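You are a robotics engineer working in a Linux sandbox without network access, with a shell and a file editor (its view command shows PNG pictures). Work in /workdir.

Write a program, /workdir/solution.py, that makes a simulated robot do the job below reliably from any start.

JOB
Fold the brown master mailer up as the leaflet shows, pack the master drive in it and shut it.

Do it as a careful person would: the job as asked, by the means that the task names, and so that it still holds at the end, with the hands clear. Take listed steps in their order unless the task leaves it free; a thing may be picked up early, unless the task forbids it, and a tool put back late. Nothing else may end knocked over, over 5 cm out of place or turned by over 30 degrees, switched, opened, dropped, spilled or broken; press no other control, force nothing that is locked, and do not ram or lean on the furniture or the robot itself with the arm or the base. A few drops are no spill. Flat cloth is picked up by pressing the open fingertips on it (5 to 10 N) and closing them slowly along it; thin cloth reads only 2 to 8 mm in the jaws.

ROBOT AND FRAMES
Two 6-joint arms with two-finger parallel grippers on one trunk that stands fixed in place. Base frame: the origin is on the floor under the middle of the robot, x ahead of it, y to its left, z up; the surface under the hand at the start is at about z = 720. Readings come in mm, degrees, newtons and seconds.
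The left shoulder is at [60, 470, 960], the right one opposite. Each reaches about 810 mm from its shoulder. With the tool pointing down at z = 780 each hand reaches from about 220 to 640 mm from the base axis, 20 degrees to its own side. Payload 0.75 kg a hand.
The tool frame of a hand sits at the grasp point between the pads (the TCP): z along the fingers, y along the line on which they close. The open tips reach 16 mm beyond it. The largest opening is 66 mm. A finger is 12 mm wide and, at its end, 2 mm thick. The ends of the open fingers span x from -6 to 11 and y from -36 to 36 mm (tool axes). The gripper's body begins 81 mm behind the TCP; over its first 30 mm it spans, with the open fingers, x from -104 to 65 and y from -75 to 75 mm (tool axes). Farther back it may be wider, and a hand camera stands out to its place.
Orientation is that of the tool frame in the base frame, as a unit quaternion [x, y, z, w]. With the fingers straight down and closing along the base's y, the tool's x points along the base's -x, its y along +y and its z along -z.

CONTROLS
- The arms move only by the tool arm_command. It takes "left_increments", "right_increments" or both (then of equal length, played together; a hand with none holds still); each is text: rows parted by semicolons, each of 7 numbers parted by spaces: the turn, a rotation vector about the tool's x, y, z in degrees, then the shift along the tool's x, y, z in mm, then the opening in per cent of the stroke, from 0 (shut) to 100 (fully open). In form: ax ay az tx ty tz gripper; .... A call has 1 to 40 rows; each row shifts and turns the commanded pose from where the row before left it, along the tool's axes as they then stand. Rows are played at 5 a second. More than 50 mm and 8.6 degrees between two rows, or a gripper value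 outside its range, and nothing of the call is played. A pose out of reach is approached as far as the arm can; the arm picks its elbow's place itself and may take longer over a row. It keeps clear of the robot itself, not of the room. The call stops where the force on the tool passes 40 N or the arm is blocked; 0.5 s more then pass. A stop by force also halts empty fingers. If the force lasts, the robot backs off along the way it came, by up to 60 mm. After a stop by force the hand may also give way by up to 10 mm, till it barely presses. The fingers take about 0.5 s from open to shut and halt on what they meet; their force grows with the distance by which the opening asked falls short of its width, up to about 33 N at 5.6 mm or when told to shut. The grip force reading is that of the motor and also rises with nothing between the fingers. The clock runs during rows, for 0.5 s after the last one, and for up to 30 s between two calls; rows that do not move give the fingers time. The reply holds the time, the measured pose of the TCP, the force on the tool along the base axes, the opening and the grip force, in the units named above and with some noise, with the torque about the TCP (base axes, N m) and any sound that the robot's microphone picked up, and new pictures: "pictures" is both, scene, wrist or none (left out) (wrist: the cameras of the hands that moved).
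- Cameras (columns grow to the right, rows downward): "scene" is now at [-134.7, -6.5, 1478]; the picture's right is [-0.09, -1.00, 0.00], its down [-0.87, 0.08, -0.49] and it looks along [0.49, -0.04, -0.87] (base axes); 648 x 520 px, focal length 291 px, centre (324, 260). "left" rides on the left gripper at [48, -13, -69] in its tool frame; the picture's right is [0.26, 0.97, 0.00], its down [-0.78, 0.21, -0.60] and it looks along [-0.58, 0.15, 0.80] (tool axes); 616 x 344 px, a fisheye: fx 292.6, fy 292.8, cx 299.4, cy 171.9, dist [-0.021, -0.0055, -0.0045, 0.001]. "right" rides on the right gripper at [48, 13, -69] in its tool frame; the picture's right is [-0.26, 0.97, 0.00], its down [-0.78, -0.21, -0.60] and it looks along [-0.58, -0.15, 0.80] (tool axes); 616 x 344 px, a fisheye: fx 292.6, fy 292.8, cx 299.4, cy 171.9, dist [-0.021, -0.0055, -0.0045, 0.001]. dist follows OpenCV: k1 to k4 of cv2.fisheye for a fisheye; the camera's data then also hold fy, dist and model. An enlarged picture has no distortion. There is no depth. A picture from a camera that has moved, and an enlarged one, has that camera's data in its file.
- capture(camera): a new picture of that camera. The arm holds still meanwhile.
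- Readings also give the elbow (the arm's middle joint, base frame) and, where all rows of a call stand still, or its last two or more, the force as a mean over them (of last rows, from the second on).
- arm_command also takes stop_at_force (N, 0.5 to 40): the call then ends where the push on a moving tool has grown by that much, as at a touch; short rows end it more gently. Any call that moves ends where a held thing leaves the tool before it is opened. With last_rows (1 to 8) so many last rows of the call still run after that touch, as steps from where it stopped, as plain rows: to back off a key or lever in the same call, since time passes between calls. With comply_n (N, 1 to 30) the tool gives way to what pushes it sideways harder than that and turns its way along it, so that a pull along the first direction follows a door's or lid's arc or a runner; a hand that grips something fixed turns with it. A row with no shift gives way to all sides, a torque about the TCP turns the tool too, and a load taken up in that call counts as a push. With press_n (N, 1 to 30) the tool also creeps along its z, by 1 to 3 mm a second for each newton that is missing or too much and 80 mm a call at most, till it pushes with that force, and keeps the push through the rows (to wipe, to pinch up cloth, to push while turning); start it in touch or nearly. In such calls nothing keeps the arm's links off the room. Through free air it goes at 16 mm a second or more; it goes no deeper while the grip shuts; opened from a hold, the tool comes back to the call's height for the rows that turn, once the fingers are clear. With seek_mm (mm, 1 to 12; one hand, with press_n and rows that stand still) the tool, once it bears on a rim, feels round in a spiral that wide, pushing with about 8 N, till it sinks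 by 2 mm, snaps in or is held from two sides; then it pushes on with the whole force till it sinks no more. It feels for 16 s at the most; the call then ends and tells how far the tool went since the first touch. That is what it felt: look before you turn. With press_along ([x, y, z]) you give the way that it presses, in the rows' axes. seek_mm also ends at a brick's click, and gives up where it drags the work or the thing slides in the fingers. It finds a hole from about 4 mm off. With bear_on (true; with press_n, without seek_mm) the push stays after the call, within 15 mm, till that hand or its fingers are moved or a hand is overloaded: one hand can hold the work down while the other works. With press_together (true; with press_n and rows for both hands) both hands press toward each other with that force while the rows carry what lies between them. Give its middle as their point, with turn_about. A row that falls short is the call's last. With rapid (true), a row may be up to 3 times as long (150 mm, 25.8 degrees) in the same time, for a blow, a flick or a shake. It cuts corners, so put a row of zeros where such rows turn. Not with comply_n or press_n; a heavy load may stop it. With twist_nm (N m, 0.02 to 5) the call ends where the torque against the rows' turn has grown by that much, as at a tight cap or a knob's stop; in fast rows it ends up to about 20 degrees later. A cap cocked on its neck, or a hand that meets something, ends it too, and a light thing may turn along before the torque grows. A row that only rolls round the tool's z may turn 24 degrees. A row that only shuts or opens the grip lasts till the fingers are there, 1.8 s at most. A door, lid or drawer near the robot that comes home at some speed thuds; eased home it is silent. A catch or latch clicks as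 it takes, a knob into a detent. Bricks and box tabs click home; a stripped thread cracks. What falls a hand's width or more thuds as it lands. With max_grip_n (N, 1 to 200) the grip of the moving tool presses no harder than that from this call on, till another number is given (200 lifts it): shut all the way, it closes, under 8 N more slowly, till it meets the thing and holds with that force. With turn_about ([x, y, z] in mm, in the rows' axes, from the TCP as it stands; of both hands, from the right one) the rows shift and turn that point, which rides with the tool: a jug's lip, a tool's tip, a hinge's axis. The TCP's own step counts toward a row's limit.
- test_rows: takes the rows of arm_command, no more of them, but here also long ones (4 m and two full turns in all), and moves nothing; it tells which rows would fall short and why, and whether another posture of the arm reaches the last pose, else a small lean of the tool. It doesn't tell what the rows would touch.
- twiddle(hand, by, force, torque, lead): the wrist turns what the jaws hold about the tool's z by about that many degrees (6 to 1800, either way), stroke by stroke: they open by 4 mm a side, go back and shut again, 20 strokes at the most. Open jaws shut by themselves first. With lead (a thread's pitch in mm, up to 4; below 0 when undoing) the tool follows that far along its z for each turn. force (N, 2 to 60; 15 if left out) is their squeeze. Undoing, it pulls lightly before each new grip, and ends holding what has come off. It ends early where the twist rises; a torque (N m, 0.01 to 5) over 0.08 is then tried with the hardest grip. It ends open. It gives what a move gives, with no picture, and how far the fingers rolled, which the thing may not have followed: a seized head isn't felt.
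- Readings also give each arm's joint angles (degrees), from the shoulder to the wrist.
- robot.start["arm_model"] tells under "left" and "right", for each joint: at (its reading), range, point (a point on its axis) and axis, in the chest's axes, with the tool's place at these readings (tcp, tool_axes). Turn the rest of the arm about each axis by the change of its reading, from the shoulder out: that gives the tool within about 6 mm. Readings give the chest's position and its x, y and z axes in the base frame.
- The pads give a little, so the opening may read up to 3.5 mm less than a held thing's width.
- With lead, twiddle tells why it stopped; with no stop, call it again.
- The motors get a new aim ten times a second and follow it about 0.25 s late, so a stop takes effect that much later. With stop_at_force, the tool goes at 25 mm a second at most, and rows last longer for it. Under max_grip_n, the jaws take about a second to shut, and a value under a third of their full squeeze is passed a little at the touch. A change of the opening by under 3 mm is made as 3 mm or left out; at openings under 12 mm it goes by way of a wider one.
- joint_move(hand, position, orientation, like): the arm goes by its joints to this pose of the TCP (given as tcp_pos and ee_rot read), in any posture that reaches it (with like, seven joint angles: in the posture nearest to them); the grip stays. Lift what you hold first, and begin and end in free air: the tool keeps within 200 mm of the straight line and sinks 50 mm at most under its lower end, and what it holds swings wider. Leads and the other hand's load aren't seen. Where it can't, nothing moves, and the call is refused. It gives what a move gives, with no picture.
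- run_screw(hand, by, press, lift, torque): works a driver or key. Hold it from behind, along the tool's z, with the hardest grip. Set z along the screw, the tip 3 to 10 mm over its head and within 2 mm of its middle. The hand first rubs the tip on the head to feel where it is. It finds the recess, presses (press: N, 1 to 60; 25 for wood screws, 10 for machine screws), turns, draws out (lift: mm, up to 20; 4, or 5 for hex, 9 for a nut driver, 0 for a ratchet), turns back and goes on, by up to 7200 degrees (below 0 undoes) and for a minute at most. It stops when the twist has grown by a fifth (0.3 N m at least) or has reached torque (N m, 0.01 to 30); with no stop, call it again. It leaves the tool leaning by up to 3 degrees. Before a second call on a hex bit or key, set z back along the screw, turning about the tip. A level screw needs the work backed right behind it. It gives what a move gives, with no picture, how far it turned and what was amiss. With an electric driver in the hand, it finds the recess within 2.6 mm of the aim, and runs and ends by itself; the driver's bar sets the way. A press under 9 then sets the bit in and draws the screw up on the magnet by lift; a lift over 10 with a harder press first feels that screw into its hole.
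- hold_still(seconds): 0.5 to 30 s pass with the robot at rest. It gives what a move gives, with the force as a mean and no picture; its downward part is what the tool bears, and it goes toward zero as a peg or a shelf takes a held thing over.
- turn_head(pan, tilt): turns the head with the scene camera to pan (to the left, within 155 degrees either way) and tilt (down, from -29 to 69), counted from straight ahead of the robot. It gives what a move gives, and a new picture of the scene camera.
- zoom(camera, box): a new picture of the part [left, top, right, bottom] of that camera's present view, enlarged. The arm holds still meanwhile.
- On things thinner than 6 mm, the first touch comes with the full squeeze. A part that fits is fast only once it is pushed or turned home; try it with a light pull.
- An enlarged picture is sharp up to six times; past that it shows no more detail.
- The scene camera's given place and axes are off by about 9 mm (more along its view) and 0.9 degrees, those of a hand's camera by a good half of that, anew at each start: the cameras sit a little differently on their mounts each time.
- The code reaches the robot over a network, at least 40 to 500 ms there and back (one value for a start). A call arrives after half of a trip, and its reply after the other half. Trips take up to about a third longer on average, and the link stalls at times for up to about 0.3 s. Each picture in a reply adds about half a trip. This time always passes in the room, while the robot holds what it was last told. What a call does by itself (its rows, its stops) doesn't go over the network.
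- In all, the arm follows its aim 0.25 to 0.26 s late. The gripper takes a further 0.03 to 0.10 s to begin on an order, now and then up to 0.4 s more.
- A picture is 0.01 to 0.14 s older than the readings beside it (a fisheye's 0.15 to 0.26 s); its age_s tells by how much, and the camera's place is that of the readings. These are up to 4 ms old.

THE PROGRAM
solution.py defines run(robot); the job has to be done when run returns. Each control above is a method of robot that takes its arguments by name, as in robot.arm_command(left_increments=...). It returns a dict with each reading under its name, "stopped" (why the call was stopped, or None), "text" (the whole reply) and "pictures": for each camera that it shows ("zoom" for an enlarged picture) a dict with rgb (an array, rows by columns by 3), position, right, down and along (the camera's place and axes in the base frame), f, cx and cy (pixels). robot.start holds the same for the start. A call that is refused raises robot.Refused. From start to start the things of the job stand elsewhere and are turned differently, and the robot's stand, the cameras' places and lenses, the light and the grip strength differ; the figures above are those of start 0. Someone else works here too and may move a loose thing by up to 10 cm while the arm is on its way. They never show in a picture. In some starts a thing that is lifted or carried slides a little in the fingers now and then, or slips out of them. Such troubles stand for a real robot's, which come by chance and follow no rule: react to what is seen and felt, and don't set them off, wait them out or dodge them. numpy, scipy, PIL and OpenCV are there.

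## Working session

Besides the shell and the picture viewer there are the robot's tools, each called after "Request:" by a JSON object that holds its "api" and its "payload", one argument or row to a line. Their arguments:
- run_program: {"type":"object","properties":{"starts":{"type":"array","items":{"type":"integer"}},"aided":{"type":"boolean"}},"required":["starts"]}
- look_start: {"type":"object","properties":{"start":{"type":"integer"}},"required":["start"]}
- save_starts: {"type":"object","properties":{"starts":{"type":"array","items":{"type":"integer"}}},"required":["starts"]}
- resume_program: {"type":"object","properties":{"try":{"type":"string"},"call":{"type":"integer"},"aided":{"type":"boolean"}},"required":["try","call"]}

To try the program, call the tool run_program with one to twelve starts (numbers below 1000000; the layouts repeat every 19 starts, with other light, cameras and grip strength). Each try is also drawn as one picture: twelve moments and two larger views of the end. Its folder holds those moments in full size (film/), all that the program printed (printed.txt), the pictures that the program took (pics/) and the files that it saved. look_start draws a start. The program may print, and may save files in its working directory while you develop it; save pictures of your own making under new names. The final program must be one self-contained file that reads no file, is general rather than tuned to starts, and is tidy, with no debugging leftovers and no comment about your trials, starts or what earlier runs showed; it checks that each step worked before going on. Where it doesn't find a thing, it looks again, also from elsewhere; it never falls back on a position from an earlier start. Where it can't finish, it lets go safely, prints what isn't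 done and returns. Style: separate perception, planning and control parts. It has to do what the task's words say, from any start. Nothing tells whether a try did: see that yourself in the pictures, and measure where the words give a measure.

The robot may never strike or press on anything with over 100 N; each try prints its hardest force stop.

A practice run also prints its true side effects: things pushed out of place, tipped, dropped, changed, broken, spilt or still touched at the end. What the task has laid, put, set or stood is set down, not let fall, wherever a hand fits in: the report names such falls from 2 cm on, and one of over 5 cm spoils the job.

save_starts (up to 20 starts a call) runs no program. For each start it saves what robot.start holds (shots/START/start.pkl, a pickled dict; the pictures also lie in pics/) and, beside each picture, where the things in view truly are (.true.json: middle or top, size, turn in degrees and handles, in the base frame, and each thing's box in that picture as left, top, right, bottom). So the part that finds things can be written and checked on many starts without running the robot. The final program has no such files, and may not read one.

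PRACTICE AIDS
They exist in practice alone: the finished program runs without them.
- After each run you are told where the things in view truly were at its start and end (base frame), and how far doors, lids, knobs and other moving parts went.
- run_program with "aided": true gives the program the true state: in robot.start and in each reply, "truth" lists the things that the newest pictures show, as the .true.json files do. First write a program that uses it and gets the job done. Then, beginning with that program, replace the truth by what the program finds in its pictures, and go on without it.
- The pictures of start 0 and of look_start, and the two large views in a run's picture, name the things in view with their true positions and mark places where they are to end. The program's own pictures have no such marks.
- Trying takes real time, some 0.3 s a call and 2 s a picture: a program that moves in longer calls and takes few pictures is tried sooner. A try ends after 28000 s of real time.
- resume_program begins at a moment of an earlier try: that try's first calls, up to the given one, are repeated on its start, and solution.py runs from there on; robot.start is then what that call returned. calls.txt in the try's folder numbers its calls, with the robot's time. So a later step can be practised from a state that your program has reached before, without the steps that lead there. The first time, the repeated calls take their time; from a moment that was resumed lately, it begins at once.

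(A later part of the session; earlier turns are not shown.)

```bash
cd /workdir && cat src/g_job.py
```

```text
# ======================================================================
# Control: the job
# ======================================================================


class Job:
    """Each step starts from what the camera shows and ends with a check, so that it can be tried again."""

    TRIES = 4

    def __init__(self, robot):
        self.rig = Rig(robot)
        self.eyes = Eyes(robot, self.rig.solids)
        self.mishaps = Trouble, robot.Refused
        self.calibration = None
        self.place = None  # where the mailer is being worked on
        self.grip = None  # the hand that steadies the box, and the wall that it holds
        self.locked = set()  # the sides whose tabs have clicked

    def steps(self):
        return [
            ("finding the mailer and the hands", self.get_bearings),
            ("laying the blank out", self.lay_out),
            ("raising the back wall", self.back_wall),
            ("raising the front wall", self.front_wall),
            ("folding the left ears in", lambda: self.ears(LEFT)),
            ("folding the right ears in", lambda: self.ears(RIGHT)),
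            ("rolling the right side wall in", lambda: self.side_wall(RIGHT)),
            ("rolling the left side wall in", lambda: self.side_wall(LEFT)),
            ("folding the left wing", lambda: self.wing(LEFT)),
            ("folding the right wing", lambda: self.wing(RIGHT)),
            ("folding the tuck flap", self.tuck),
            ("packing the drive", self.pack),
            ("shutting the lid", self.shut),
        ]

    def attempt(self, name, step):
        for tried in range(self.TRIES):
            try:
                if tried and self.place is not None:
                    self.look()
                self.bring_to_place()
                step()
                return True
            except self.mishaps as trouble:
                print(f"{name}: {trouble}")
                self.free_hands()
        return False

    # ---- Shared moves

    def look(self):
        self.eyes.look()
        self.rig.work = self.eyes.pose

    def check_mailer(self, within):
        """Just before a touch: the mailer has to be where it was."""
        before = self.eyes.pose
        self.eyes.look()
        require(near(before, self.eyes.pose, within, within / 2), "the mailer has moved")

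    def look_again(self):
        self.check_mailer(16)
        self.rig.work = self.eyes.pose

    def angle(self, name):
        return self.eyes.angles[name]

    @property
    def lid(self):
        """The lid's angle from upright."""
        return self.angle("back") + self.angle("lid") - 90

    @property
    def models(self):
        return {side: arm.model for side, arm in self.rig.arms.items()}

    def withdraw(self, *sides):
        self.rig.swing({side: out_of_sight(side).seen_from(inverse(self.rig.work)) for side in sides or HAND})

    def free_hands(self):
        """From anywhere: stop pressing, let go, draw back along the fingers and move away."""
        rig = self.rig
        self.grip, rig.work = None, BENCH

        def draw_back(side):
            here, opening = rig.way(side).but(), rig.opening(side)
            loose = here.but(gap=min(STROKE, max(here.gap, opening + 24))) if opening > 1 else here
            rig.go(side, here, loose, loose, speed=60)
            rig.go(side, loose.but(back=50), speed=60)

        def rise(side):
            here = rig.way(side)
            rig.go(side, here.but(by=(side * max(0, 150 - side * here.tip[0]), 0, max(0, 150 - here.tip[2]))))

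        for side, move in itertools.product(HAND, (draw_back, rise, self.withdraw)):
            try:
                move(side)
            except self.mishaps as trouble:
                print(f"clearing the {HAND[side]} hand: {trouble}")

    def hold(self, spot, side, force):
        self.rig.go(side, spot.but(by=18 * UP))
        self.rig.go(side, spot, spot.pressing(force), speed=30)

    def unhold(self, side):
        here = self.rig.way(side)
        self.rig.go(side, here.but(), here.but(by=5 * UP), here.but(by=20 * UP))

    def steady(self, side, wall="front"):
        """Have the box held by a wall."""
        rig = self.rig
        if self.grip == (side, wall):
            return
        self.let_go()
        far, close, grip = wall_grip(side, wall)
        rig.swing({side: far, -side: parked(-side)})
        self.look_again()
        rig.go(side, close, grip, grip.but(gap=0), grip.but(gap=0), grip.but(gap=0).pressing(5), speed=80)
        self.grip = side, wall
        require(rig.opening(side) > 1, "the fingers missed the wall")
        self.look()

    def let_go(self):
        if self.grip:
            side = self.grip[0]
            here = self.rig.way(side).but()
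            far, close, grip = wall_grip(*self.grip)
            self.grip = None
            self.rig.go(side, here, here.but(gap=36), here.but(gap=36),
                        *[here.but(by=spot.tip - grip.tip, gap=36) for spot in (close, far)])

    def slide(self, goal, *sides):
        """Slide the mailer to another place on the table, with the hands as they are on it."""
        held = {side: [self.rig.way(side).but()] for side in sides}
        self.rig.work = goal
        self.rig.together(held, speed=45)
        self.eyes.pose = self.place = goal
        if self.grip:
            self.rig.go(self.grip[0], self.rig.way(self.grip[0]).pressing(5))

    def bring_to_place(self):
        """Slide a mailer that is well off its place there, by its flat flaps or by a wall that the lid leaves free."""
        if self.place is None or near(self.place, self.eyes.pose, 25, 8) or self.lid > 20:
            return
        self.let_go()
        self.withdraw()
        if self.angle(("outer", RIGHT)) < 20:
            self.drag(self.place)
        else:
            side, wall = plan_slide(self.models, self.eyes.pose, self.place, self.locked)
            self.steady(side, wall)
            self.slide(self.place, side)
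            self.let_go()
        self.withdraw()
        self.look()
        require(near(self.place, self.eyes.pose, 25, 8), "the mailer is not in its place")

    # ---- Finding and laying out

    def get_bearings(self):
        rig, eyes = self.rig, self.eyes
        rig.work = np.eye(4)
        self.withdraw()
        eyes.survey()
        self.calibration = Calibration({side: arm.nominal for side, arm in rig.arms.items()}, eyes.camera.pose)
        for spots in zip(*map(showing_fingers, HAND)):
            rig.swing(dict(zip(HAND, spots)))
            view = eyes.picture((spots[0].tip + spots[1].tip) / 2 + 15 * UP, 175)
            self.calibration.sights += [(side, rig.joints(side), view) for side in HAND]
        self.withdraw()
        self.calibration.fit(26)
        self.calibrate()
        eyes.note_surroundings()

    def calibrate(self):
        fit = self.calibration
        require(fit.fit(7) >= 5, "the fingertips are not clearly seen")
        for side, arm in self.rig.arms.items():
            arm.correct(fit.offsets(fit.x, side))
        self.eyes.move_camera(fit.camera_move(fit.x))
        self.look()

    def lay_out(self):
        """Put the drive aside if it is in the way, and slide the blank to where both hands can fold it."""
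        rig, eyes = self.rig, self.eyes
        self.look()
        goal = flat_place(eyes.pose)
        if not is_aside(eyes.find_drive(), eyes.pose, goal):
            drive = self.drive_within_reach()
            self.carry_drive(drive, place_aside(eyes.pose, goal, eyes.crowding))
            require(is_aside(eyes.find_drive(), eyes.pose, goal), "the drive is still in the way")
            self.look()
        self.drag(goal)
        self.feel_card({LEFT: on_card(LEFT, -98, 168, 36), RIGHT: on_card(RIGHT, 60, 150, 38, -10, 90)})
        rig.together({side: [rig.way(side).but(), rig.way(side).but(by=60 * UP)] for side in HAND})
        self.calibrate()
        self.place = goal

    def feel_card(self, spots):
        """Press on the flat card, which also tells how high the fingertips truly are."""
        rig = self.rig
        rig.swing({side: spot.but(by=70 * UP) for side, spot in spots.items()})
        self.look_again()
        rig.together({side: [spot.but(by=15 * UP)] for side, spot in spots.items()})
        rig.together({side: [spot, spot.pressing(8), spot.pressing(8)] for side, spot in spots.items()}, speed=30)
        self.calibration.touches += [(side, rig.joints(side), TABLE_Z + CARD - 1) for side in spots]

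    def drag(self, goal):
        rig, eyes = self.rig, self.eyes
        for _ in range(3):
            paths = plan_drag(self.models, eyes.pose, goal, self.angle("back") < 20)
            self.feel_card({side: path[0].seen_from(inverse(rig.work)) for side, path in paths.items()})
            rig.work = np.eye(4)
            self.drag_along(paths)
            eyes.pose = goal
            self.look()
            if near(goal, eyes.pose, 8, 3):
                break
        require(near(goal, eyes.pose, 16, 6), "the blank does not follow the fingers")

    def drag_along(self, paths):
        """Fingertips that press on a thing take it along their paths, ease off and rise."""
        rig = self.rig
        paths = {side: [spot.but(by=(rig.tip(side)[2] - spot.tip[2]) * UP) for spot in path]
                 for side, path in paths.items()}
        rig.together({side: dragging(path, 9) for side, path in paths.items()}, speed=60)
        rig.together({side: [path[-1].pressing(force) for force in (6, 4, 2, 1, 0)] + [path[-1].but(by=5 * UP)]
                      for side, path in paths.items()}, speed=20)
        rig.together({side: [path[-1].but(by=70 * UP)] for side, path in paths.items()})

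    def drive_within_reach(self):
        """The drive's pose, after a fingertip has slid it if it lay too far off or too near to be gripped."""
        rig, eyes = self.rig, self.eyes
        drive = eyes.find_drive()
        if not way_to_go(drive):
            return drive
        rig.work = np.eye(4)
        path = plan_nudge(self.models[RIGHT], drive, eyes.obstacles())
        rig.swing({RIGHT: path[0].but(by=90 * UP)})
        self.check_drive(drive, 12)
        self.hold(path[0], RIGHT, 8)
        self.drag_along({RIGHT: path})
        self.withdraw(RIGHT)
        self.look_again()
        return eyes.find_drive()

    def check_drive(self, drive, within):
        """Just before a touch: the drive has to be where it was."""
        seen = self.eyes.drive_near(drive)
        require(seen is not None and near(drive, seen, within, within + 1), "the drive has moved")

    def carry_drive(self, drive, goal, route=()):
        """Carry the drive to a goal, low over the table; `route` holds the shifts from the goal to pass on the way."""
        rig = self.rig
        rig.work = np.eye(4)
        pick, path, place = plan_carry(self.models[RIGHT], drive, goal, route, self.eyes.obstacles())
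        rig.swing({RIGHT: pick.but(by=110 * UP, gap=50)})
        rig.go(RIGHT, pick.but(by=45 * UP))
        self.grip_drive(self.centred(pick, drive))
        try:
            self.carry(*path[:2])
            if route:
                self.check_mailer(8)
                self.carry(*path[2:])
            self.set_down(place)
        except self.mishaps:
            if self.holds_drive():
                self.carry(rig.way(RIGHT).but(by=20 * UP), pick.but(by=(WALL + 32) * UP), path[0])
                self.set_down(pick)
            raise
        self.withdraw(RIGHT)

    def centred(self, pick, drive):
        """The jaws are barely wider than the drive, so the hand's own camera aims them from just above it."""
        arm, q = self.rig.arms[RIGHT], self.rig.joints(RIGHT)
        tool = arm.model.chain(q)[0]
        off = self.eyes.drive_from_hand(arm.nominal.chain(q)[0], inverse(tool) @ drive)
        if off is None:
            self.check_drive(drive, 4)
            return pick
        return pick.but(by=tool[:3, :3] @ off * (1, 1, 0))

    def grip_drive(self, pick):
        """Where a finger lands on the drive, try a little to either side; if that has flipped it up, lay it flat."""
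        rig = self.rig
        for aside in (0, 5, -5):
            spot = pick.but(by=aside * pick.pose[:3, 1])
            rig.go(RIGHT, spot.but(by=28 * UP), spot, speed=60)
            if rig.tip(RIGHT)[2] < spot.tip[2] + 4:
                rig.go(RIGHT, spot.but(gap=0), spot.but(gap=0))
                break
        if 14 < rig.opening(RIGHT) < 28:
            rig.go(RIGHT, *tipping_over(spot, self.eyes.obstacles()), speed=40)
        require(self.holds_drive(), "the fingers missed the drive")

    def holds_drive(self):
        return 46 < self.rig.opening(RIGHT) < 57 and self.rig.way(RIGHT).gap == 0

    def carry(self, *path):
        self.rig.go(RIGHT, *[spot.but(gap=0) for spot in path], speed=100)
        require(self.holds_drive(), "the drive has slipped out of the fingers")

    def set_down(self, place):
        rig = self.rig
        rig.go(RIGHT, place.but(gap=0), place.but(gap=0).pressing(4), speed=20)
        rig.go(RIGHT, *[place.but(by=z * UP, gap=gap) for z, gap in ((0, 62), (0, 62), (25, 62), (62, 50), (105, 50))],
               speed=80)

    # ---- Folding the tray

    def back_wall(self):
        rig, eyes = self.rig, self.eyes
        holder = on_card(RIGHT, 62, -23, 41, -8, 87)
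        if self.angle("back") < 20:
            self.pry_wing()
            rig.go(LEFT, beside_wing(10, 25), *round_to_wing())
            self.unhold(RIGHT)
            self.hold(holder, RIGHT, 16)
            self.look()
            rig.go(LEFT, under_wing(-122, 3), under_wing(-96, 3), speed=40)
            pinch = wing_pinch(4, 3)
            rig.go(LEFT, *[rig.way(LEFT).towards(pinch, part) for part in steps(0.125, 1, 0.125)], pinch, pinch)
        else:
            pinch = wing_pinch(self.angle("back"), self.angle("lid"))
            rig.swing({LEFT: pinch.but(back=60, gap=STROKE), RIGHT: holder.but(by=(30, -20, 90))})
            self.look_again()
            self.hold(holder, RIGHT, 16)
            rig.go(LEFT, pinch.but(gap=STROKE), pinch, pinch, speed=60)
        require(rig.opening(LEFT) > 1, "the fingers missed the wing")
        eyes.expect({"back": 47, "lid": 5, WING: 30})
        rig.go(LEFT, *[wing_pinch(angle, push=2) for angle in steps(self.angle("back") + 8, 85, 7)],
               *[wing_pinch(angle, 0) for angle in steps(80, 50, 10)], speed=70)
        self.unhold(RIGHT)
        self.look()
        self.slide(folding_place(self.place, eyes.crowding), LEFT, RIGHT)
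        self.look()
        self.crease_back()
        self.crease_front()

    def pry_wing(self):
        rig = self.rig
        holder = on_card(RIGHT, 58, 170, 42, -15, 90)
        rig.swing({LEFT: beside_wing(8, 100), RIGHT: holder.but(by=100 * UP)})
        self.look_again()
        self.hold(holder, RIGHT, 19)
        self.look()
        holder = rig.way(RIGHT)
        for _ in range(3):
            if self.angle(WING) >= 18:
                break
            rig.go(LEFT, beside_wing(7, 40), beside_wing(7, 15))
            rig.go(LEFT, beside_wing(7, 0), beside_wing(7, -1).pressing(5), speed=25)
            floor = rig.tip(LEFT)[2]
            first = prying(floor, 32, 0.5)
            self.eyes.expect({WING: 32})
            for path in (first + [first[-1].but(), beside_wing(3, 16), beside_wing(5, floor + 2)],
                         prying(floor, 54, 2)):
                path = rig.spread(LEFT, path, 18)
                rig.together({LEFT: path, RIGHT: [holder.but(force=holder.force - spot.force * (0.6, 0.6, 0))
                                                  for spot in path]})
            rig.go(LEFT, rig.way(LEFT).but(), beside_wing(14, 30))
            self.look()
        require(self.angle(WING) >= 18, "the wing does not lift")

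    def crease_back(self):
        """Fold the back wall well past upright, so that it springs back to upright, and straighten the lid on it."""
        rig = self.rig
        self.hold(on_card(RIGHT, 106, -86, 42, -15), RIGHT, 20)
        self.eyes.expect({"back": 82, "lid": -3, WING: 2, (EAR[BACK], LEFT): -12, (EAR[BACK], RIGHT): -12})
        rig.go(LEFT, *[wing_pinch(angle, 8, push=3.5) for angle in steps(60, 155, 7)], speed=70)
        rig.wait(8)
        rig.go(LEFT, *[wing_pinch(angle, 0) for angle in steps(155, 92, 10)],
               *[wing_pinch(92, -angle, 0, angle / 9) for angle in steps(0, 42, 7)], wing_pinch(92, -8, 0), speed=70)
        self.unhold(RIGHT)
        require(rig.opening(LEFT) > 1, "the wing slipped out of the fingers")
        self.look()

    def crease_front(self):
        """Tip the blank over the pinned front wall, which then stands off the table for a finger to get under."""
        rig = self.rig
        self.hold(on_card(RIGHT, 63, -73, 44, -18), RIGHT, 16)
        self.eyes.expect({"front": 20})
        rig.go(LEFT, *[tipped_forward(angle, 3) for angle in steps(0, 60, 6)], speed=60)
        rig.wait(2)
        rig.go(LEFT, *[tipped_forward(angle) for angle in steps(60, 22, 8)], speed=80)
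        rig.go(LEFT, tipped_forward(22).but(gap=40), tipped_forward(22).but(gap=40, back=50))
        here = rig.way(RIGHT)
        rig.go(RIGHT, here.but(), here.but(by=14 * UP), speed=12)
        rig.go(RIGHT, here.but(by=(10, 0, 50)), way(RIGHT, (135, -60, 70), 45, -10))
        self.look()
        require(self.angle("back") > 65, "the back wall does not stay up")
        require(self.angle("front") > 10, "the front wall does not lift")

    def front_wall(self):
        rig = self.rig
        holder = on_card(RIGHT, 110, 9, 40)
        rig.swing({LEFT: way(LEFT, (-100, -50, 130), 10, -10, -80, STROKE), RIGHT: holder.but(by=(25, -30, 66))})
        self.look_again()
        self.hold(holder, RIGHT, 20)
        self.look()
        self.eyes.expect({"front": 87, (EAR[FRONT], LEFT): -9, (EAR[FRONT], RIGHT): -9})
        rig.go(LEFT, before_front(110).but(by=(0, 10, 0)), before_front(75), before_front(5), speed=160)
        rig.go(LEFT, *[front_push(angle, np.interp(angle, (8, 30, 120, 150), (0, 4, 6, 10)))
                       for angle in steps(8, 148, 8)], speed=40)
        rig.wait(8)
        rig.go(LEFT, *[front_push(angle, max(0, (angle - 90) / 9)) for angle in steps(145, 75, 10)],
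               front_push(75).but(by=(0, -5, 60)), speed=60)
        self.unhold(RIGHT)
        rig.go(LEFT, rig.way(LEFT).but(by=(-170, 0, 30)), speed=200)
        self.look()
        self.eyes.measure_by_edge("front")
        require(self.angle("front") > 65, "the front wall does not stay up")

    def ears(self, side):
        rig, eyes = self.rig, self.eyes
        self.steady(-side)
        for end in (FRONT, BACK):
            name = EAR[end], side
            if end == FRONT:
                eyes.measure_by_edge(name)
            if self.angle(name) > 60:
                continue
            eyes.expect({name: 85, "back": min(self.angle("back"), 74 if end == BACK else 90)})
            rig.go(side, before_ear(side, end, 75), before_ear(side, end, 30), speed=150)
            last = ear_push(side, end, 168).but(force=(0, 3 * end, 0))
            rig.go(side, *[ear_push(side, end, angle) for angle in steps(-25, 160, 10)], last, last, last, speed=70)
            rig.go(side, *[ear_push(side, end, angle) for angle in steps(160, 70, 15)],
                   ear_push(side, end, 70, 70, 45), way(side, (side * 160, 0, 85), 50))
            self.look()
            if end == FRONT:
                eyes.measure_by_edge(name)
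            require(self.angle(name) > 60, f"the {EAR[end]} does not stay in")

    def side_wall(self, side):
        if side not in self.locked:
            self.steady(-side)
            if self.angle("back") < 80:
                self.right_back_wall(side)
            self.raise_side(side)
            self.rig.go(side, *side_roll(side), speed=28)
            if side == RIGHT:
                self.slide(TRAY_PLACE, LEFT, RIGHT)
            self.seat_tabs(side)
            self.look()
        require(side in self.locked, "the tabs have not clicked into their slots")
        require(self.angle(("outer", side)) > 70, "the side wall does not stay up")

    def raise_side(self, side):
        rig, creases = self.rig, [(name, side) for name in ("outer", "top", "inner")]
        if side == RIGHT and self.place is TRAY_PLACE:
            self.slide(folding_place(self.place, self.eyes.crowding), LEFT)
            self.look()
        self.eyes.expect(dict.fromkeys(creases, 90))
        rig.go(side, at_flap(side, SIDE_EDGE + 12, 70), at_flap(side, SIDE_EDGE + 12, 9))
        if sum(map(self.angle, creases)) < 55:
            self.get_under_flap(side)
            rig.go(side, *side_sweep(side), speed=28)
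        else:
            rig.go(side, *side_lift(side), speed=28)

    def right_back_wall(self, side):
        """Folding the ears has bent the back wall outward; it has to be upright before they are locked in."""
        rig, lid = self.rig, self.angle("lid")
        self.eyes.expect({"back": 88})
        rig.go(side, behind_lid(side, 85, lid, 160), behind_lid(side, 60, lid, 150), behind_lid(side, 60, lid),
               speed=150)
        rig.go(side, behind_lid(side, 80, lid), behind_lid(side, 95, lid), speed=50)
        rig.go(side, behind_lid(side, 80, lid), behind_lid(side, 80, lid, 170), speed=150)
        self.look()

    def get_under_flap(self, side):
        """The steadying hand tilts the box, so that a finger gets under the side flap."""
        rig = self.rig
        held = rig.way(-side)
        rig.go(-side, tilted(held, side, 0), tilted(held, side, 10), speed=30)
        rig.go(side, at_flap(side, SIDE_EDGE - 18, 9), speed=60)
        rig.together({-side: rig.spread(-side, [tilted(held, side, 0), held], 12),
                      side: rig.spread(side, [at_flap(side, SIDE_EDGE - 20, 16)], 8)})

    def seat_tabs(self, side):
        """Pinch the double wall and rock the hand till the tabs click; if they do not, roll the flap in afresh."""
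        rig = self.rig
        pinch = [side_pinch(side, gap, z, 6) for gap, z in ((40, 30), (28, 31), (16, 32), (0, 32), (0, 32))]
        afresh = [side_pinch(side, 40, 34, 6), side_pinch(side, 44, 47, 12), *side_roll(side), *pinch]
        for before, up, down in ((pinch, 12, -14), ([], 10, -18), (afresh, 12, -14), ([], 10, -18)):
            rig.go(side, *before, *[side_pinch(side, 0, 31, up)] * 2, *[side_pinch(side, 0, 30, down)] * 2, speed=22)
            if rig.heard_click():
                self.locked.add(side)
                break
        loose = rig.way(side).but(gap=30)
        rig.go(side, loose, loose, loose.but(back=60), loose.but(by=(side * 80, 0, 20), back=60), parked(side))

    # ---- The lid and the drive

    def wing(self, side):
        """Fold a wing by hand, then squeeze it flat against the lid so that it stays at a right angle."""
        rig, eyes, name = self.rig, self.eyes, ("wing", side)
        self.steady(-side, "front" if side == LEFT else "side")
        if side == RIGHT:
            self.slide(LID_PLACE, LEFT)
            self.look()

        def at(u, gap, fold=0.0, back=0.0):
            return at_wing(side, eyes.angles, u, gap, fold).but(back=back)

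        rig.swing({side: at(50, STROKE, back=60)})
        start = self.angle(name)
        if start < 46:
            eyes.expect({name: 57})
            rig.go(side, at(22, STROKE, start, 40), at(22, STROKE, start), at(22, 0, start), at(22, 0, start), speed=90)
            require(rig.opening(side) > 1, "the fingers missed the wing")
            rig.go(side, *[at(22, 0, angle) for angle in steps(start, 108, 8)], *[at(22, 0, 108)] * 8, speed=90)
            rig.go(side, *[at(22, 0, angle) for angle in steps(108, 60, 10)], at(22, 30, 60), at(22, 30, 60, 50),
                   at(55, 56, back=60))
            self.look()
        eyes.expect({name: 100})
        rig.go(side, at(45, 56))
        rig.go(side, at(10, 56), at(-14, 56), at(-22, 46), at(-24, 24), speed=40)
        rig.go(side, at(-24, 0), at(-24, 0))
        rig.wait(2)
        rig.go(side, at(-24, 24), at(-20, 40), at(10, 46), at(55, 56, back=30), speed=60)
        self.look()
        require(self.angle(name) > 80, "the wing does not stay folded")

    def tuck(self):
        rig = self.rig
        self.steady(LEFT, "side")
        lid, tuck = self.lid, self.angle("tuck")
        out = tuck_lean(self.models[RIGHT], self.eyes.pose, lid, tuck)

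        def folding(start, end, step):
            return [tuck_pinch(*blend([(0, *start), (1, *end)], part), out) for part in steps(0, 1, step)]

        astride, loose = tuck_pinch(lid, tuck, out, STROKE), tuck_pinch(-45, 68, out, 40)
        rig.swing({RIGHT: astride.but(by=(60, 0, 0), back=50)})
        rig.go(RIGHT, astride.but(back=40), astride, astride.but(gap=0), astride.but(gap=0), speed=80)
        require(rig.opening(RIGHT) > 1, "the fingers missed the tuck flap")
        self.eyes.expect({"lid": -43, "tuck": 67})
        rig.go(RIGHT, *folding((lid, tuck), (-80, 120), 0.08), speed=70)
        rig.wait(4)
        rig.go(RIGHT, *folding((-80, 120), (-45, 68), 0.2), loose, loose.but(back=60), speed=70)
        rig.go(RIGHT, loose.but(by=(110, -30, 20), back=60))
        self.look()
        require(self.angle("tuck") > 48, "the tuck flap does not stay folded")

    def pack(self):
        eyes = self.eyes
        self.let_go()
        self.withdraw()
        self.look()
        if not eyes.drive_is_inside():
            drive, route = eyes.propped_drive(), OFF_THE_WALL
            if drive is None:
                self.place = packing_place(eyes.spot_drive())
                self.bring_to_place()
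                drive, route = self.drive_within_reach(), OVER_THE_WALL
            self.carry_drive(drive, eyes.pose @ shift(0, 1, CARD), route)
            self.look()
            require(eyes.drive_is_inside(), "the drive is not in the box")
        self.place = LID_PLACE

    def shut(self):
        """The right hand brings the lid down and tucks its flap in, while the left one backs the box."""
        rig, eyes = self.rig, self.eyes
        lid, tuck = min(self.lid, 25), self.angle("tuck")
        path = lowering_lid(lid, tuck)
        ready = path[0].but(by=18 * np.array([0, cosd(lid + tuck), sind(lid + tuck)]))
        rig.swing({RIGHT: ready.but(by=(130, -40, 10))})
        self.look_again()
        eyes.expect({"lid": 45, "tuck": 93})
        rig.go(RIGHT, ready.but(by=(70, 0, 10)), ready)
        rig.go(RIGHT, *path, speed=50)
        rig.swing({LEFT: behind_box(15, 90, -170)})
        eyes.locate()
        require(near(rig.work, eyes.pose, 16, 8), "the box has slid away under the fingers")
        rig.work = eyes.pose
        eyes.expect({"lid": 90, "tuck": 90, ("wing", LEFT): 92, ("wing", RIGHT): 92})
        rig.go(LEFT, behind_box(26, 70, -100), behind_box(26, 30), behind_box(24, 10))
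        rig.go(LEFT, behind_box(12, 8), behind_box(12, 3), behind_box(12, 3).pressing(14), speed=25)
        rig.go(RIGHT, *[lid_span(*angles, force=(0, 4, -3)) for angles in [(52, 116)] * 5 + [(62, 116), (71, 114)]],
               speed=20)
        rig.go(RIGHT, on_lid(73, -4, 5), on_lid(80, 8, 7), on_lid(89, 10, 9), speed=20)
        rig.wait(4)
        rig.go(RIGHT, on_lid(90, 10).but(by=5 * UP), speed=20)
        here = rig.way(LEFT)
        rig.together({RIGHT: [on_lid(90, 10).but(by=70 * UP), on_lid(90, 0).but(by=(170, 0, 90))],
                      LEFT: [here.but(by=by) for by in ((0, 0, 0), (0, 15, 10), (0, 20, 80), (-170, 0, 110))]})
        self.withdraw()
        rig.wait(3)
        self.look()
        require(self.lid > 75 and eyes.top_is_even(), "the lid does not stay shut")


def run(robot):
    job = Job(robot)
    todo = job.steps()
    for done, (name, step) in enumerate(todo):
        if not job.attempt(name, step):
            print("Not done: " + ", ".join(name for name, _ in todo[done:]))
            return
    print("The mailer is folded, packed and shut.")
```

```bash
cd /workdir && cat src/d_see.py
```

```text
# ======================================================================
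# Perception: fitting the models to pictures
# ======================================================================


def ramp(value, low, high):
    return np.clip((value - low) / (high - low), 0, 1)


def sample(image, pixels):
    return map_coordinates(image, [pixels[..., 1], pixels[..., 0]], order=1)


def square(size):
    return np.ones((int(size) | 1,) * 2, np.uint8)


def painted(shape, solids_in_pixels):
    mask = np.zeros(shape, np.uint8)
    for corners in solids_in_pixels:
        cv2.fillConvexPoly(mask, cv2.convexHull(np.round(corners * 16).astype(np.int32)), 1, shift=4)
    return mask


class View:
    """A picture. `mount` corrects the camera's given pose, and `screens` are solids that hide the work."""

    def __init__(self, picture, mount, screens=()):
        self.given = frame(np.column_stack([picture[k] for k in ("right", "down", "along")]), picture["position"])
        self.pose = self.given @ mount
        self.focal, self.centre = picture["f"], np.array([picture["cx"], picture["cy"]]) - 0.5
        rgb = cv2.GaussianBlur(picture["rgb"].astype(np.float32), (0, 0), 0.8)
        red, green, blue = np.log(rgb + 6).transpose(2, 0, 1)
        self.light, self.warmth, self.redness = rgb.max(axis=2), red - blue, red - green
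        hidden = painted(self.light.shape, map(self.project, screens))
        self.open = 1 - cv2.dilate(hidden, square(self.focal / 100))

    def project(self, points):
        seen = apply(np.linalg.inv(self.pose), points)
        return seen[..., :2] / seen[..., 2:] * self.focal + self.centre

    def rays(self, pixels):
        """A far point on the line of sight of each pixel."""
        return apply(self.pose, 1000 * np.column_stack([(pixels - self.centre) / self.focal, np.ones(len(pixels))]))

    def scale(self, point):
        """Pixels per mm at a point."""
        return self.focal / ((point - self.pose[:3, 3]) @ self.pose[:3, 2])

    def roughness(self, points):
        """How much the brightness varies within 2 mm of each point."""
        spread = cv2.morphologyEx(np.log(self.light + 10), cv2.MORPH_GRADIENT, square(4 * self.scale(points[0])))
        return sample(spread * self.open, self.project(points))

    def fluting(self, points):
        """How much a row of points looks like a cut edge of the card, which varies both across and along itself."""
        along = np.diff(sample(np.log(self.light + 10), self.project(points)))
        return np.median(self.roughness(points)) * np.abs(along).mean()

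    def from_above(self, image, corner, shape, step, z=TABLE_Z):
        """The image laid onto a level plane; rows run along x and columns along y."""
        grid = np.stack(np.mgrid[:shape[0], :shape[1]], axis=-1) * step + corner
        pixels = self.project(np.dstack([grid, np.full(shape, z)])).astype(np.float32)
        return cv2.remap(image.astype(np.float32), pixels[..., 0], pixels[..., 1], cv2.INTER_LINEAR)

    def onto_plane(self, points, z=TABLE_Z):
        """Where the lines of sight through points meet a level plane."""
        eye = self.pose[:3, 3]
        return (eye + (points - eye) * (z - eye[2]) / (points[..., 2:] - eye[2]))[..., :2]


class Palette:
    """Colours are told apart relative to the mat's, which shows the light and the camera's cast.

    Evidence for a thing is an image with 1 on it, -1 beside it and 0 where that cannot be told.
    """

    def __init__(self, view):
        light, warmth, redness = (view.from_above(image, (260, -250), (75, 150), 4).ravel()
                                  for image in (view.light, view.warmth, view.redness))
        lit = light > 0.5 * np.percentile(light, 75)
        mat = lit & (redness < np.percentile(redness[lit], 20) + 0.08)
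        self.light, self.warmth, self.redness = (np.median(v[mat]) for v in (light, warmth, redness))

    def shares(self, view):
        """How surely each pixel is lit, shows the mat, is at least as warm as card, and is more vivid than card."""
        light, warmth, redness = view.light / self.light, view.warmth - self.warmth, view.redness - self.redness
        lit = ramp(light, 0.2, 0.42)
        warm = np.minimum(ramp(redness, 0.1, 0.26), ramp(warmth - 0.36 * (1 - lit), 0.12, 0.36))
        vivid = ramp(redness - 0.3 * (1 - ramp(light, 0.3, 0.8)), 0.42, 0.58)
        return lit, 1 - ramp(redness, 0.05, 0.15), warm, vivid

    def card(self, view):
        lit, mat, warm, vivid = self.shares(view)
        return (warm * (1 - vivid) - (1 - warm) * np.maximum(lit, mat)) * view.open

    def drive(self, view):
        """The orange case; its black and white label counts neither way."""
        _, mat, warm, vivid = self.shares(view)
        yellow = ramp(view.warmth - view.redness - (self.warmth - self.redness), 0.05, 0.25)
        return (vivid * yellow - mat - warm * (1 - vivid)) * view.open

    def not_mat(self, view):
        return (np.abs(view.redness - self.redness) > 0.11) | (view.light < 0.25 * self.light)


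def outline_samples(view, solids, spacing=5):
    """Samples along the silhouette of convex solids: weights on their corners, and outward normals."""
    pixels = [view.project(corners) for corners in solids]
    mask, flat = painted(view.light.shape, pixels), np.vstack(pixels)
    weights, normals, first = [], [], 0
    for corners in pixels:
        hull = first + cv2.convexHull(corners.astype(np.float32), returnPoints=False).ravel()
        for a, b in zip(hull, np.roll(hull, -1)):
            along = flat[b] - flat[a]
            for part in np.arange(spacing / 2, np.linalg.norm(along), spacing) / np.linalg.norm(along):
                weights.append(np.zeros(len(flat)))
                weights[-1][[a, b]] = 1 - part, part
                normals.append(unit((along[1], -along[0])))
        first += len(corners)
    weights, normals = np.array(weights), np.array(normals)
    spots = weights @ flat
    free = sum(sample(mask.astype(float), spots + away * normals) for away in (2.5, 5)) < 0.5
    free &= ((spots > 3) & (spots < np.array(mask.shape[::-1]) - 4)).all(axis=1)
    return weights[free], normals[free]


def find_steps(evidence, spots, normals, reach, margin):
    """Along each normal, where the evidence turns from inside to outside, and whether that is clear."""
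    offsets = np.arange(-reach - margin, reach + margin + 0.1, 0.5)
    profiles = sample(evidence, spots[:, None] + offsets[:, None] * normals[:, None])
    size = int(2 * margin)
    sums = np.cumsum(profiles + 0.15 * (1 - np.abs(profiles)), axis=1)
    inside, outside = sums[:, size:-size] - sums[:, :-2 * size], sums[:, size:-size] - sums[:, 2 * size:]
    best = (inside + outside - 0.02 * np.abs(offsets[size:-size])).argmax(axis=1)
    rows = np.arange(len(spots))
    return offsets[size + best] + 0.25, (inside[rows, best] > 0.35 * size) & (outside[rows, best] > 0.5 * size)


def solve(misses, x, spread, tolerance):
    """Robust least squares for an x that is expected near 0."""
    for _ in range(4):
        miss = misses(x)
        slopes = np.column_stack([(misses(x + 0.01 * step) - miss) / 0.01 for step in np.diag(spread)])
        weighted = slopes.T / (1 + (miss / tolerance) ** 2)
        x = x - np.linalg.solve(weighted @ slopes + np.eye(len(x)), weighted @ miss + x / spread) * spread
    return x


def fit_outline(view, evidence, build, spread, reaches, margin=5):
    """Fit build(x), a list of convex solids, to the edges in the evidence; x starts at 0 and has a known spread.

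    Gives x, and the share of the visible outline that is found where it is then expected.
    """
    x, spread = np.zeros(len(spread)), np.array(spread, float)
    scale = view.scale(build(x)[0][0])
    for reach in reaches:
        weights, normals = outline_samples(view, build(x))
        spots = weights @ view.project(np.vstack(build(x)))
        visible = sample(view.open, spots) > 0
        offsets, clear = find_steps(evidence, spots, normals, reach * scale, margin * scale)
        weights, normals, found = weights[clear], normals[clear], (spots + offsets[:, None] * normals)[clear]

        def misses(x):
            return ((weights @ view.project(np.vstack(build(x))) - found) * normals).sum(axis=1) / scale

        x = solve(misses, x, spread, max(1, reach / 3))
    return x, (np.abs(misses(x)) < 2.5).sum() / max(20, visible.sum())


def search(view, evidence, solids, pose, reach, turns, step=4):
    """The place and turn, near a pose on the table, at which solids in that pose's frame cover the evidence best."""
    shadows = [[view.onto_plane(apply(pose @ turn(UP, angle), corners)) for corners in solids] for angle in turns]
    points = np.vstack([np.vstack(shadow) for shadow in shadows])
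    corner, shape = points.min(axis=0) - 16, tuple((np.ptp(points, axis=0) + 32).astype(int) // step)
    slack = int(reach / step)
    ground = view.from_above(evidence, corner - slack * step, tuple(np.add(shape, 2 * slack)), step)
    best = (-np.inf, pose)
    for angle, shadow in zip(turns, shadows):
        inside = painted(shape, [(spots - corner)[:, ::-1] / step for spots in shadow])
        template = 2.0 * inside - cv2.dilate(inside, square(7))
        scores = cv2.matchTemplate(ground, template.astype(np.float32), cv2.TM_CCORR) / np.abs(template).sum()
        by = (np.array(np.unravel_index(scores.argmax(), scores.shape)) - slack) * step
        if scores.max() > best[0]:
            best = scores.max(), shift(*by, 0) @ pose @ turn(UP, angle)
    return best[1]


def coverage(view, evidence, solids):
    """The evidence that solids cover, in square mm."""
    return (evidence * painted(evidence.shape, map(view.project, solids))).sum() / view.scale(solids[0][0]) ** 2


def nudged(pose, x):
    return pose @ shift(x[0], x[1], 0) @ turn(UP, x[2])


def find_fingers(view, tool, reach):
    """Look for the dark tips of an open hand, near where `tool` puts them.

    For each that shows: a point in the tool frame, its pixel, and a weight for misses in pixels.
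    """
    solids, scale = hand_solids(STROKE), view.scale(tool[:3, 3])
    weights, normals = outline_samples(view, [apply(tool, part) for part in solids], 2)
    points, light = weights @ np.vstack(solids), np.log(view.light + 8)
    shifts = block(*[steps(-reach * scale, reach * scale, reach / 24)] * 2, [0])[:, :2]
    found = []
    for finger in (0, 1):
        tip = (weights[:, 8 * finger:8 * finger + 8].sum(axis=1) > 0.5) & (points[:, 2] > -14)
        firmness = normals[tip].T @ normals[tip]
        if (points[tip, 2] > 10).sum() < 6 or np.linalg.eigvalsh(firmness)[0] < 3:
            continue
        spots, outward = view.project(apply(tool, points[tip])) + shifts[:, None], 1.5 * scale * normals[tip]
        contrast = sample(light, spots + outward) - sample(light, spots - outward)
        scores = np.clip(contrast, -0.2, 0.5).mean(axis=1)
        if scores.max() > 0.4:
            best = (scores + 0.1 * contrast.mean(axis=1)).argmax()
            point = points[tip].mean(axis=0)
            found.append((point, view.project(apply(tool, point)) + shifts[best],
                          np.linalg.cholesky(3 * firmness / tip.sum()).T / scale))
    return found


class Calibration:
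    """Finds the joints' offsets, and what is left of the camera's error, from sights of the fingers and touches."""

    SPREAD = np.array([1, 1, 1, 1.5, 1.5, 4] * 2 + [8, 8, 0.8, 3])

    def __init__(self, arms, camera):
        self.arms, self.camera = arms, camera
        self.x = np.zeros(len(self.SPREAD))
        self.sights, self.touches = [], []

    @staticmethod
    def offsets(x, side):
        return x[:6] if side == LEFT else x[6:12]

    def camera_move(self, x):
        return shift(*(x[15] * self.camera[:3, 2] + (x[12], x[13], 0))) @ turn(UP, x[14], BENCH[:3, 3])

    def tool(self, x, side, q):
        return self.arms[side].chain(q + self.offsets(x, side))[0]

    def tool_as_seen(self, x, side, q):
        return inverse(self.camera_move(x)) @ self.tool(x, side, q)

    def fit(self, reach):
        """Gives the fewest fingertips of one hand that agree with the result."""
        found = [(side, q, view, *finger) for side, q, view in self.sights
                 for finger in find_fingers(view, self.tool_as_seen(self.x, side, q), reach)]
        tips = np.vstack(hand_solids(0)[:2])

        def sight_misses(x):
            return np.reshape([weight @ (view.project(apply(self.tool_as_seen(x, side, q), point)) - pixel)
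                               for side, q, view, point, pixel, weight in found], (-1, 2))

        def misses(x):
            heights = [apply(self.tool(x, side, q), tips)[:, 2].min() - z for side, q, z in self.touches]
            return np.r_[sight_misses(x).ravel(), heights]

        for tolerance in (reach / 2, reach / 5, 2):
            self.x = solve(misses, self.x, self.SPREAD, tolerance)
        agreeing = [sight[0] for sight, miss in zip(found, sight_misses(self.x)) if np.linalg.norm(miss) < 3]
        return min(map(agreeing.count, HAND))


class Eyes:
    """Keeps the mailer's pose and crease angles up to date, finds the drive and knows where other things stand."""

    GAZES = [(4, 47, 0), (-16, 52, -200), (24, 43, 200)]  # pan, tilt, and how far left of the bench to search

    def __init__(self, robot, screens):
        self.robot, self.screens = robot, screens
        self.levelling = self.mount = np.eye(4)
        self.gaze = self.whole = self.view = self.palette = self.pose = self.surroundings = None
        self.clutter = []
        self.angles = {name: 0.0 for name in PANELS if name != "base"}
        self.expected = {}

    # ---- Pictures

    def looking_round(self, find, problem):
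        """What find() gives from the usual gaze or, failing that, from another."""
        for gaze in self.GAZES:
            if gaze != self.gaze:
                self.whole = self.robot.turn_head(pan=gaze[0], tilt=gaze[1])["pictures"]["scene"]
                self.gaze = gaze
            found = find()
            if found is not None:
                return found
        raise Trouble(problem)

    @property
    def camera(self):
        return View(self.whole, self.mount)

    @property
    def focus(self):
        return shift(0, self.gaze[2], 0) @ BENCH

    def move_camera(self, move):
        """Take the levelled camera to be off by this move in the base frame."""
        given = self.camera.given
        self.mount = np.linalg.inv(given) @ move @ given @ self.levelling

    def picture(self, points, border):
        """An enlarged picture that holds these points, with a border round them."""
        camera, points = self.camera, np.atleast_2d(points)
        size, pixels = np.array(camera.light.shape[::-1]), camera.project(points)
        wanted = np.ptp(pixels, axis=0) + 2 * border * camera.scale(points[0])
        half = min((wanted / size).max(), 1) * size / 2
        middle = np.clip((pixels.min(axis=0) + pixels.max(axis=0)) / 2, half, size - half)
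        reply = self.robot.zoom(camera="scene", box=np.r_[middle - half, middle + half].round().astype(int).tolist())
        return View(reply["pictures"]["zoom"], self.mount, [PLATFORM, *self.clutter, *self.screens()])

    def overview(self):
        return self.picture(self.focus[:3, 3], 380)

    # ---- The first look

    def survey(self):
        """Find the flat blank. As it lies on the table, it also shows the camera's height and tilt."""
        self.levelling = self.mount = np.eye(4)
        self.clutter = []
        lying = self.looking_round(self.find_blank, "the flat mailer is not in sight")
        eye = self.camera.pose[:3, 3]
        level = frame(spin(np.degrees(cross(lying[:3, 2], UP))))
        level[:3, 3] = eye - apply(level, eye)
        level = shift(0, 0, TABLE_Z - apply(level @ lying, (0, 70, 0))[2]) @ level
        self.move_camera(level)
        self.levelling = self.mount
        self.pose = on_table(*(level @ lying)[:2, 3], yaw_of(lying))

    def find_blank(self):
        view = self.overview()
        self.palette = Palette(view)
        flat, guess = mailer_solids(np.eye(4), {}), shift(-50, 80, 0) @ self.focus
        pose = search(view, self.palette.card(view), flat, guess, 260, range(-90, 91, 5))
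        middle = apply(pose, (0, 70, 0))
        view = self.picture(middle, 210)
        evidence = self.palette.card(view)
        pose = search(view, evidence, flat, pose, 20, range(-4, 5, 2))

        def moved(x):
            return shift(*(middle + x[:3])) @ frame(spin(x[3:])) @ shift(*-middle) @ pose

        x, share = fit_outline(view, evidence, lambda x: mailer_solids(moved(x), {}),
                               [10, 10, 12, 0.7, 0.7, 2], (10, 6, 4, 3))
        return moved(x) if share > 0.5 else None

    def note_surroundings(self):
        """Note where other things stand, and screen off those of the card's colour, such as the leaflet's drawings."""
        own = [apply(self.find_drive(), DRIVE), *mailer_solids(self.pose, self.angles)]
        view = self.overview()
        rest = (cv2.dilate(painted(view.light.shape, map(view.project, own)), square(15)) == 0) & (view.open > 0)
        brown, other = (cv2.morphologyEx(np.uint8(mask & rest), cv2.MORPH_OPEN, square(5))
                        for mask in (self.palette.card(view) > 0, self.palette.not_mat(view)))
        self.surroundings = view, cv2.dilate(other, square(15))
        self.clutter = [view.rays(cv2.convexHull(contour)[:, 0])
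                        for contour in cv2.findContours(brown, cv2.RETR_EXTERNAL, cv2.CHAIN_APPROX_SIMPLE)[0]]

    def crowding(self, points):
        """How many of these points may lie in some other thing, which would hide them and the table under them."""
        view, things = self.surroundings
        feet = points * (1, 1, 0) + TABLE_Z * UP
        return int((sample(things, view.project(points)) & sample(things, view.project(feet))).sum())

    def obstacles(self):
        """A count like crowding, which also takes in the points next to the mailer as it now stands."""
        planes = ConvexHull(np.vstack(mailer_solids(self.pose, self.angles))).equations
        return lambda points: self.crowding(points) + ((points @ planes[:, :3].T + planes[:, 3]).max(axis=1) < 12).sum()

    # ---- The mailer

    def expect(self, angles):
        """Name the creases that are about to be worked, and the angles that they should then rest at."""
        self.expected.update(angles)

    def look(self):
        self.pose, self.angles, self.view = self.looking_round(self.find_mailer, "the mailer is not clearly seen")
        self.expected = {}

    def locate(self):
        """Find the pose alone, while a hand holds panels at angles from which they would spring back."""
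        self.pose = self.looking_round(self.find_mailer, "the mailer is not clearly seen")[0]

    def find_mailer(self):
        fits = [self.track(self.pose)]
        if fits[0][0] < 0.7:
            view = self.overview()
            solids = mailer_solids(np.eye(4), {**self.angles, **self.expected})
            fits.append(self.track(search(view, self.palette.card(view), solids, self.pose, 160, range(-60, 61, 5))))
        share, *found = max(fits, key=lambda fit: fit[0])
        return found if share > 0.5 else None

    def track(self, pose):
        """Fit the mailer near a pose. Gives the share of its outline that fits, its pose and angles, and the view."""

        def done_by(part):
            return {name: old + (self.expected.get(name, old) - old) * part for name, old in self.angles.items()}

        view = self.picture(np.vstack(mailer_solids(pose, done_by(0)) + mailer_solids(pose, done_by(1))), 45)
        evidence = self.palette.card(view)
        pose = search(view, evidence, mailer_solids(np.eye(4), done_by(1)), pose, 32, range(-9, 10, 3))
        guess = done_by(max(steps(0, 1.2, 0.1), key=lambda part: coverage(
            view, evidence, mailer_solids(pose, done_by(part))) - 150 * abs(part - 1)))
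        loose = {("outer", LEFT): 1.5, ("outer", RIGHT): 1.5, "back": 5, "lid": 5} if guess["back"] > 10 else {}
        loose.update({name: 6 for name in self.expected})

        def bent(x):
            return {**guess, **{name: guess[name] + by for name, by in zip(loose, x[3:])}}

        x, share = fit_outline(view, evidence, lambda x: mailer_solids(nudged(pose, x), bent(x)),
                               [6, 6, 3, *loose.values()], (10, 6, 3))
        return share, nudged(pose, x), bent(x), view

    def measure_by_edge(self, name):
        """The angle of a panel that stands before the rest of the card, from the flutes that show in its cut edge."""
        self.angles[name] = max(steps(-21, 120, 1.5), key=lambda angle: self.view.fluting(
            apply(self.pose @ panel_pose(name, {**self.angles, name: angle}), CUT_EDGES[name])))

    def top_is_even(self):
        """Whether the lid lies level up to the front wall: no edge or crease crosses it, beside its print."""
        view = self.picture(np.vstack(mailer_solids(self.pose, self.angles)), 45)
        strips = [apply(self.pose, block(steps(u - 4, u + 4, 2), steps(-42, 42, 1), [WALL + CARD])) for u in (-64, 64)]
        return min(view.roughness(strip).reshape(5, -1).mean(axis=0).max() for strip in strips) < 0.25

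    # ---- The drive

    def drive_near(self, guess, height=0.0):
        """The drive's pose if it lies near a guess, at that height above the table."""
        view = self.picture(guess[:3, 3], 130)
        raised = [corners for corners in mailer_solids(self.pose, self.angles) if corners[:, 2].max() > TABLE_Z + 20]
        evidence, solid = self.palette.drive(view), DRIVE + height * UP
        hidden = painted(evidence.shape, map(view.project, raised)) & (evidence < 0)
        evidence, view.open = evidence * (1 - hidden), view.open * (1 - hidden)
        pose = search(view, evidence, [solid], guess, 40, range(-30, 31, 6), 2)
        x, share = fit_outline(view, evidence, lambda x: [apply(nudged(pose, x), solid)], [4, 4, 5], (6, 3), 3)
        return nudged(pose, x) if share > 0.4 else None

    def drive_from_hand(self, tool, drive):
        """How far the drive lies off a pose in the frame of the open right hand, whose own pose reads as `tool`.

        The hand's camera sits a little off its given place; the fingertips in its picture show by how much.
        """
        picture = self.robot.zoom(camera="right", box=[100, 0, 500, 224])["pictures"]["zoom"]
        view, tips = View(picture, np.eye(4)), hand_solids(STROKE)[:2]
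        view.pose = inverse(tool) @ view.pose
        dark = 1 - 2 * ramp(view.light / np.median(view.light), 0.35, 0.6)
        orange = 2 * ramp(view.redness - np.percentile(view.redness, 30), 0.5, 0.7) - 1
        mount, tips_share = fit_outline(view, dark, lambda x: [tip + x for tip in tips], [6] * 3, (12, 8, 4, 2), 1.5)
        off, share = fit_outline(view, orange, lambda x: [apply(drive, DRIVE) + mount + x], [4] * 3, (10, 5, 2), 2)
        return off if tips_share > 0.45 and share > 0.6 else None

    def propped_drive(self):
        """The drive's pose if it leans on the wall over which it is carried, as it may after a slip."""
        view = self.picture(apply(self.pose, (HALF_LENGTH, 0, WALL)), 130)
        evidence = self.palette.drive(view)

        def solids(x):
            return [apply(self.pose @ propped(*x), DRIVE)]

        guess = max(block(np.r_[-85:-30:5, 35:90:5], steps(-28, 28, 4), [0]),
                    key=lambda x: coverage(view, evidence, solids(x)))
        x, share = fit_outline(view, evidence, lambda x: solids(guess + x), [4, 4, 5], (6, 3), 3)
        return self.pose @ propped(*guess + x) if share > 0.55 else None

    def spot_drive(self):
        """The drive's pose if it shows anywhere on the table."""
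        view = self.overview()
        return self.drive_near(search(view, self.palette.drive(view), [DRIVE], self.focus, 400, range(0, 180, 10)))

    def find_drive(self):
        return self.looking_round(self.spot_drive, "the drive is not in sight")

    def drive_is_inside(self):
        drive = self.drive_near(self.pose, CARD)
        return drive is not None and (np.abs(apply(inverse(self.pose) @ drive, DRIVE)[:, :2]) < (83, 58)).all()
```

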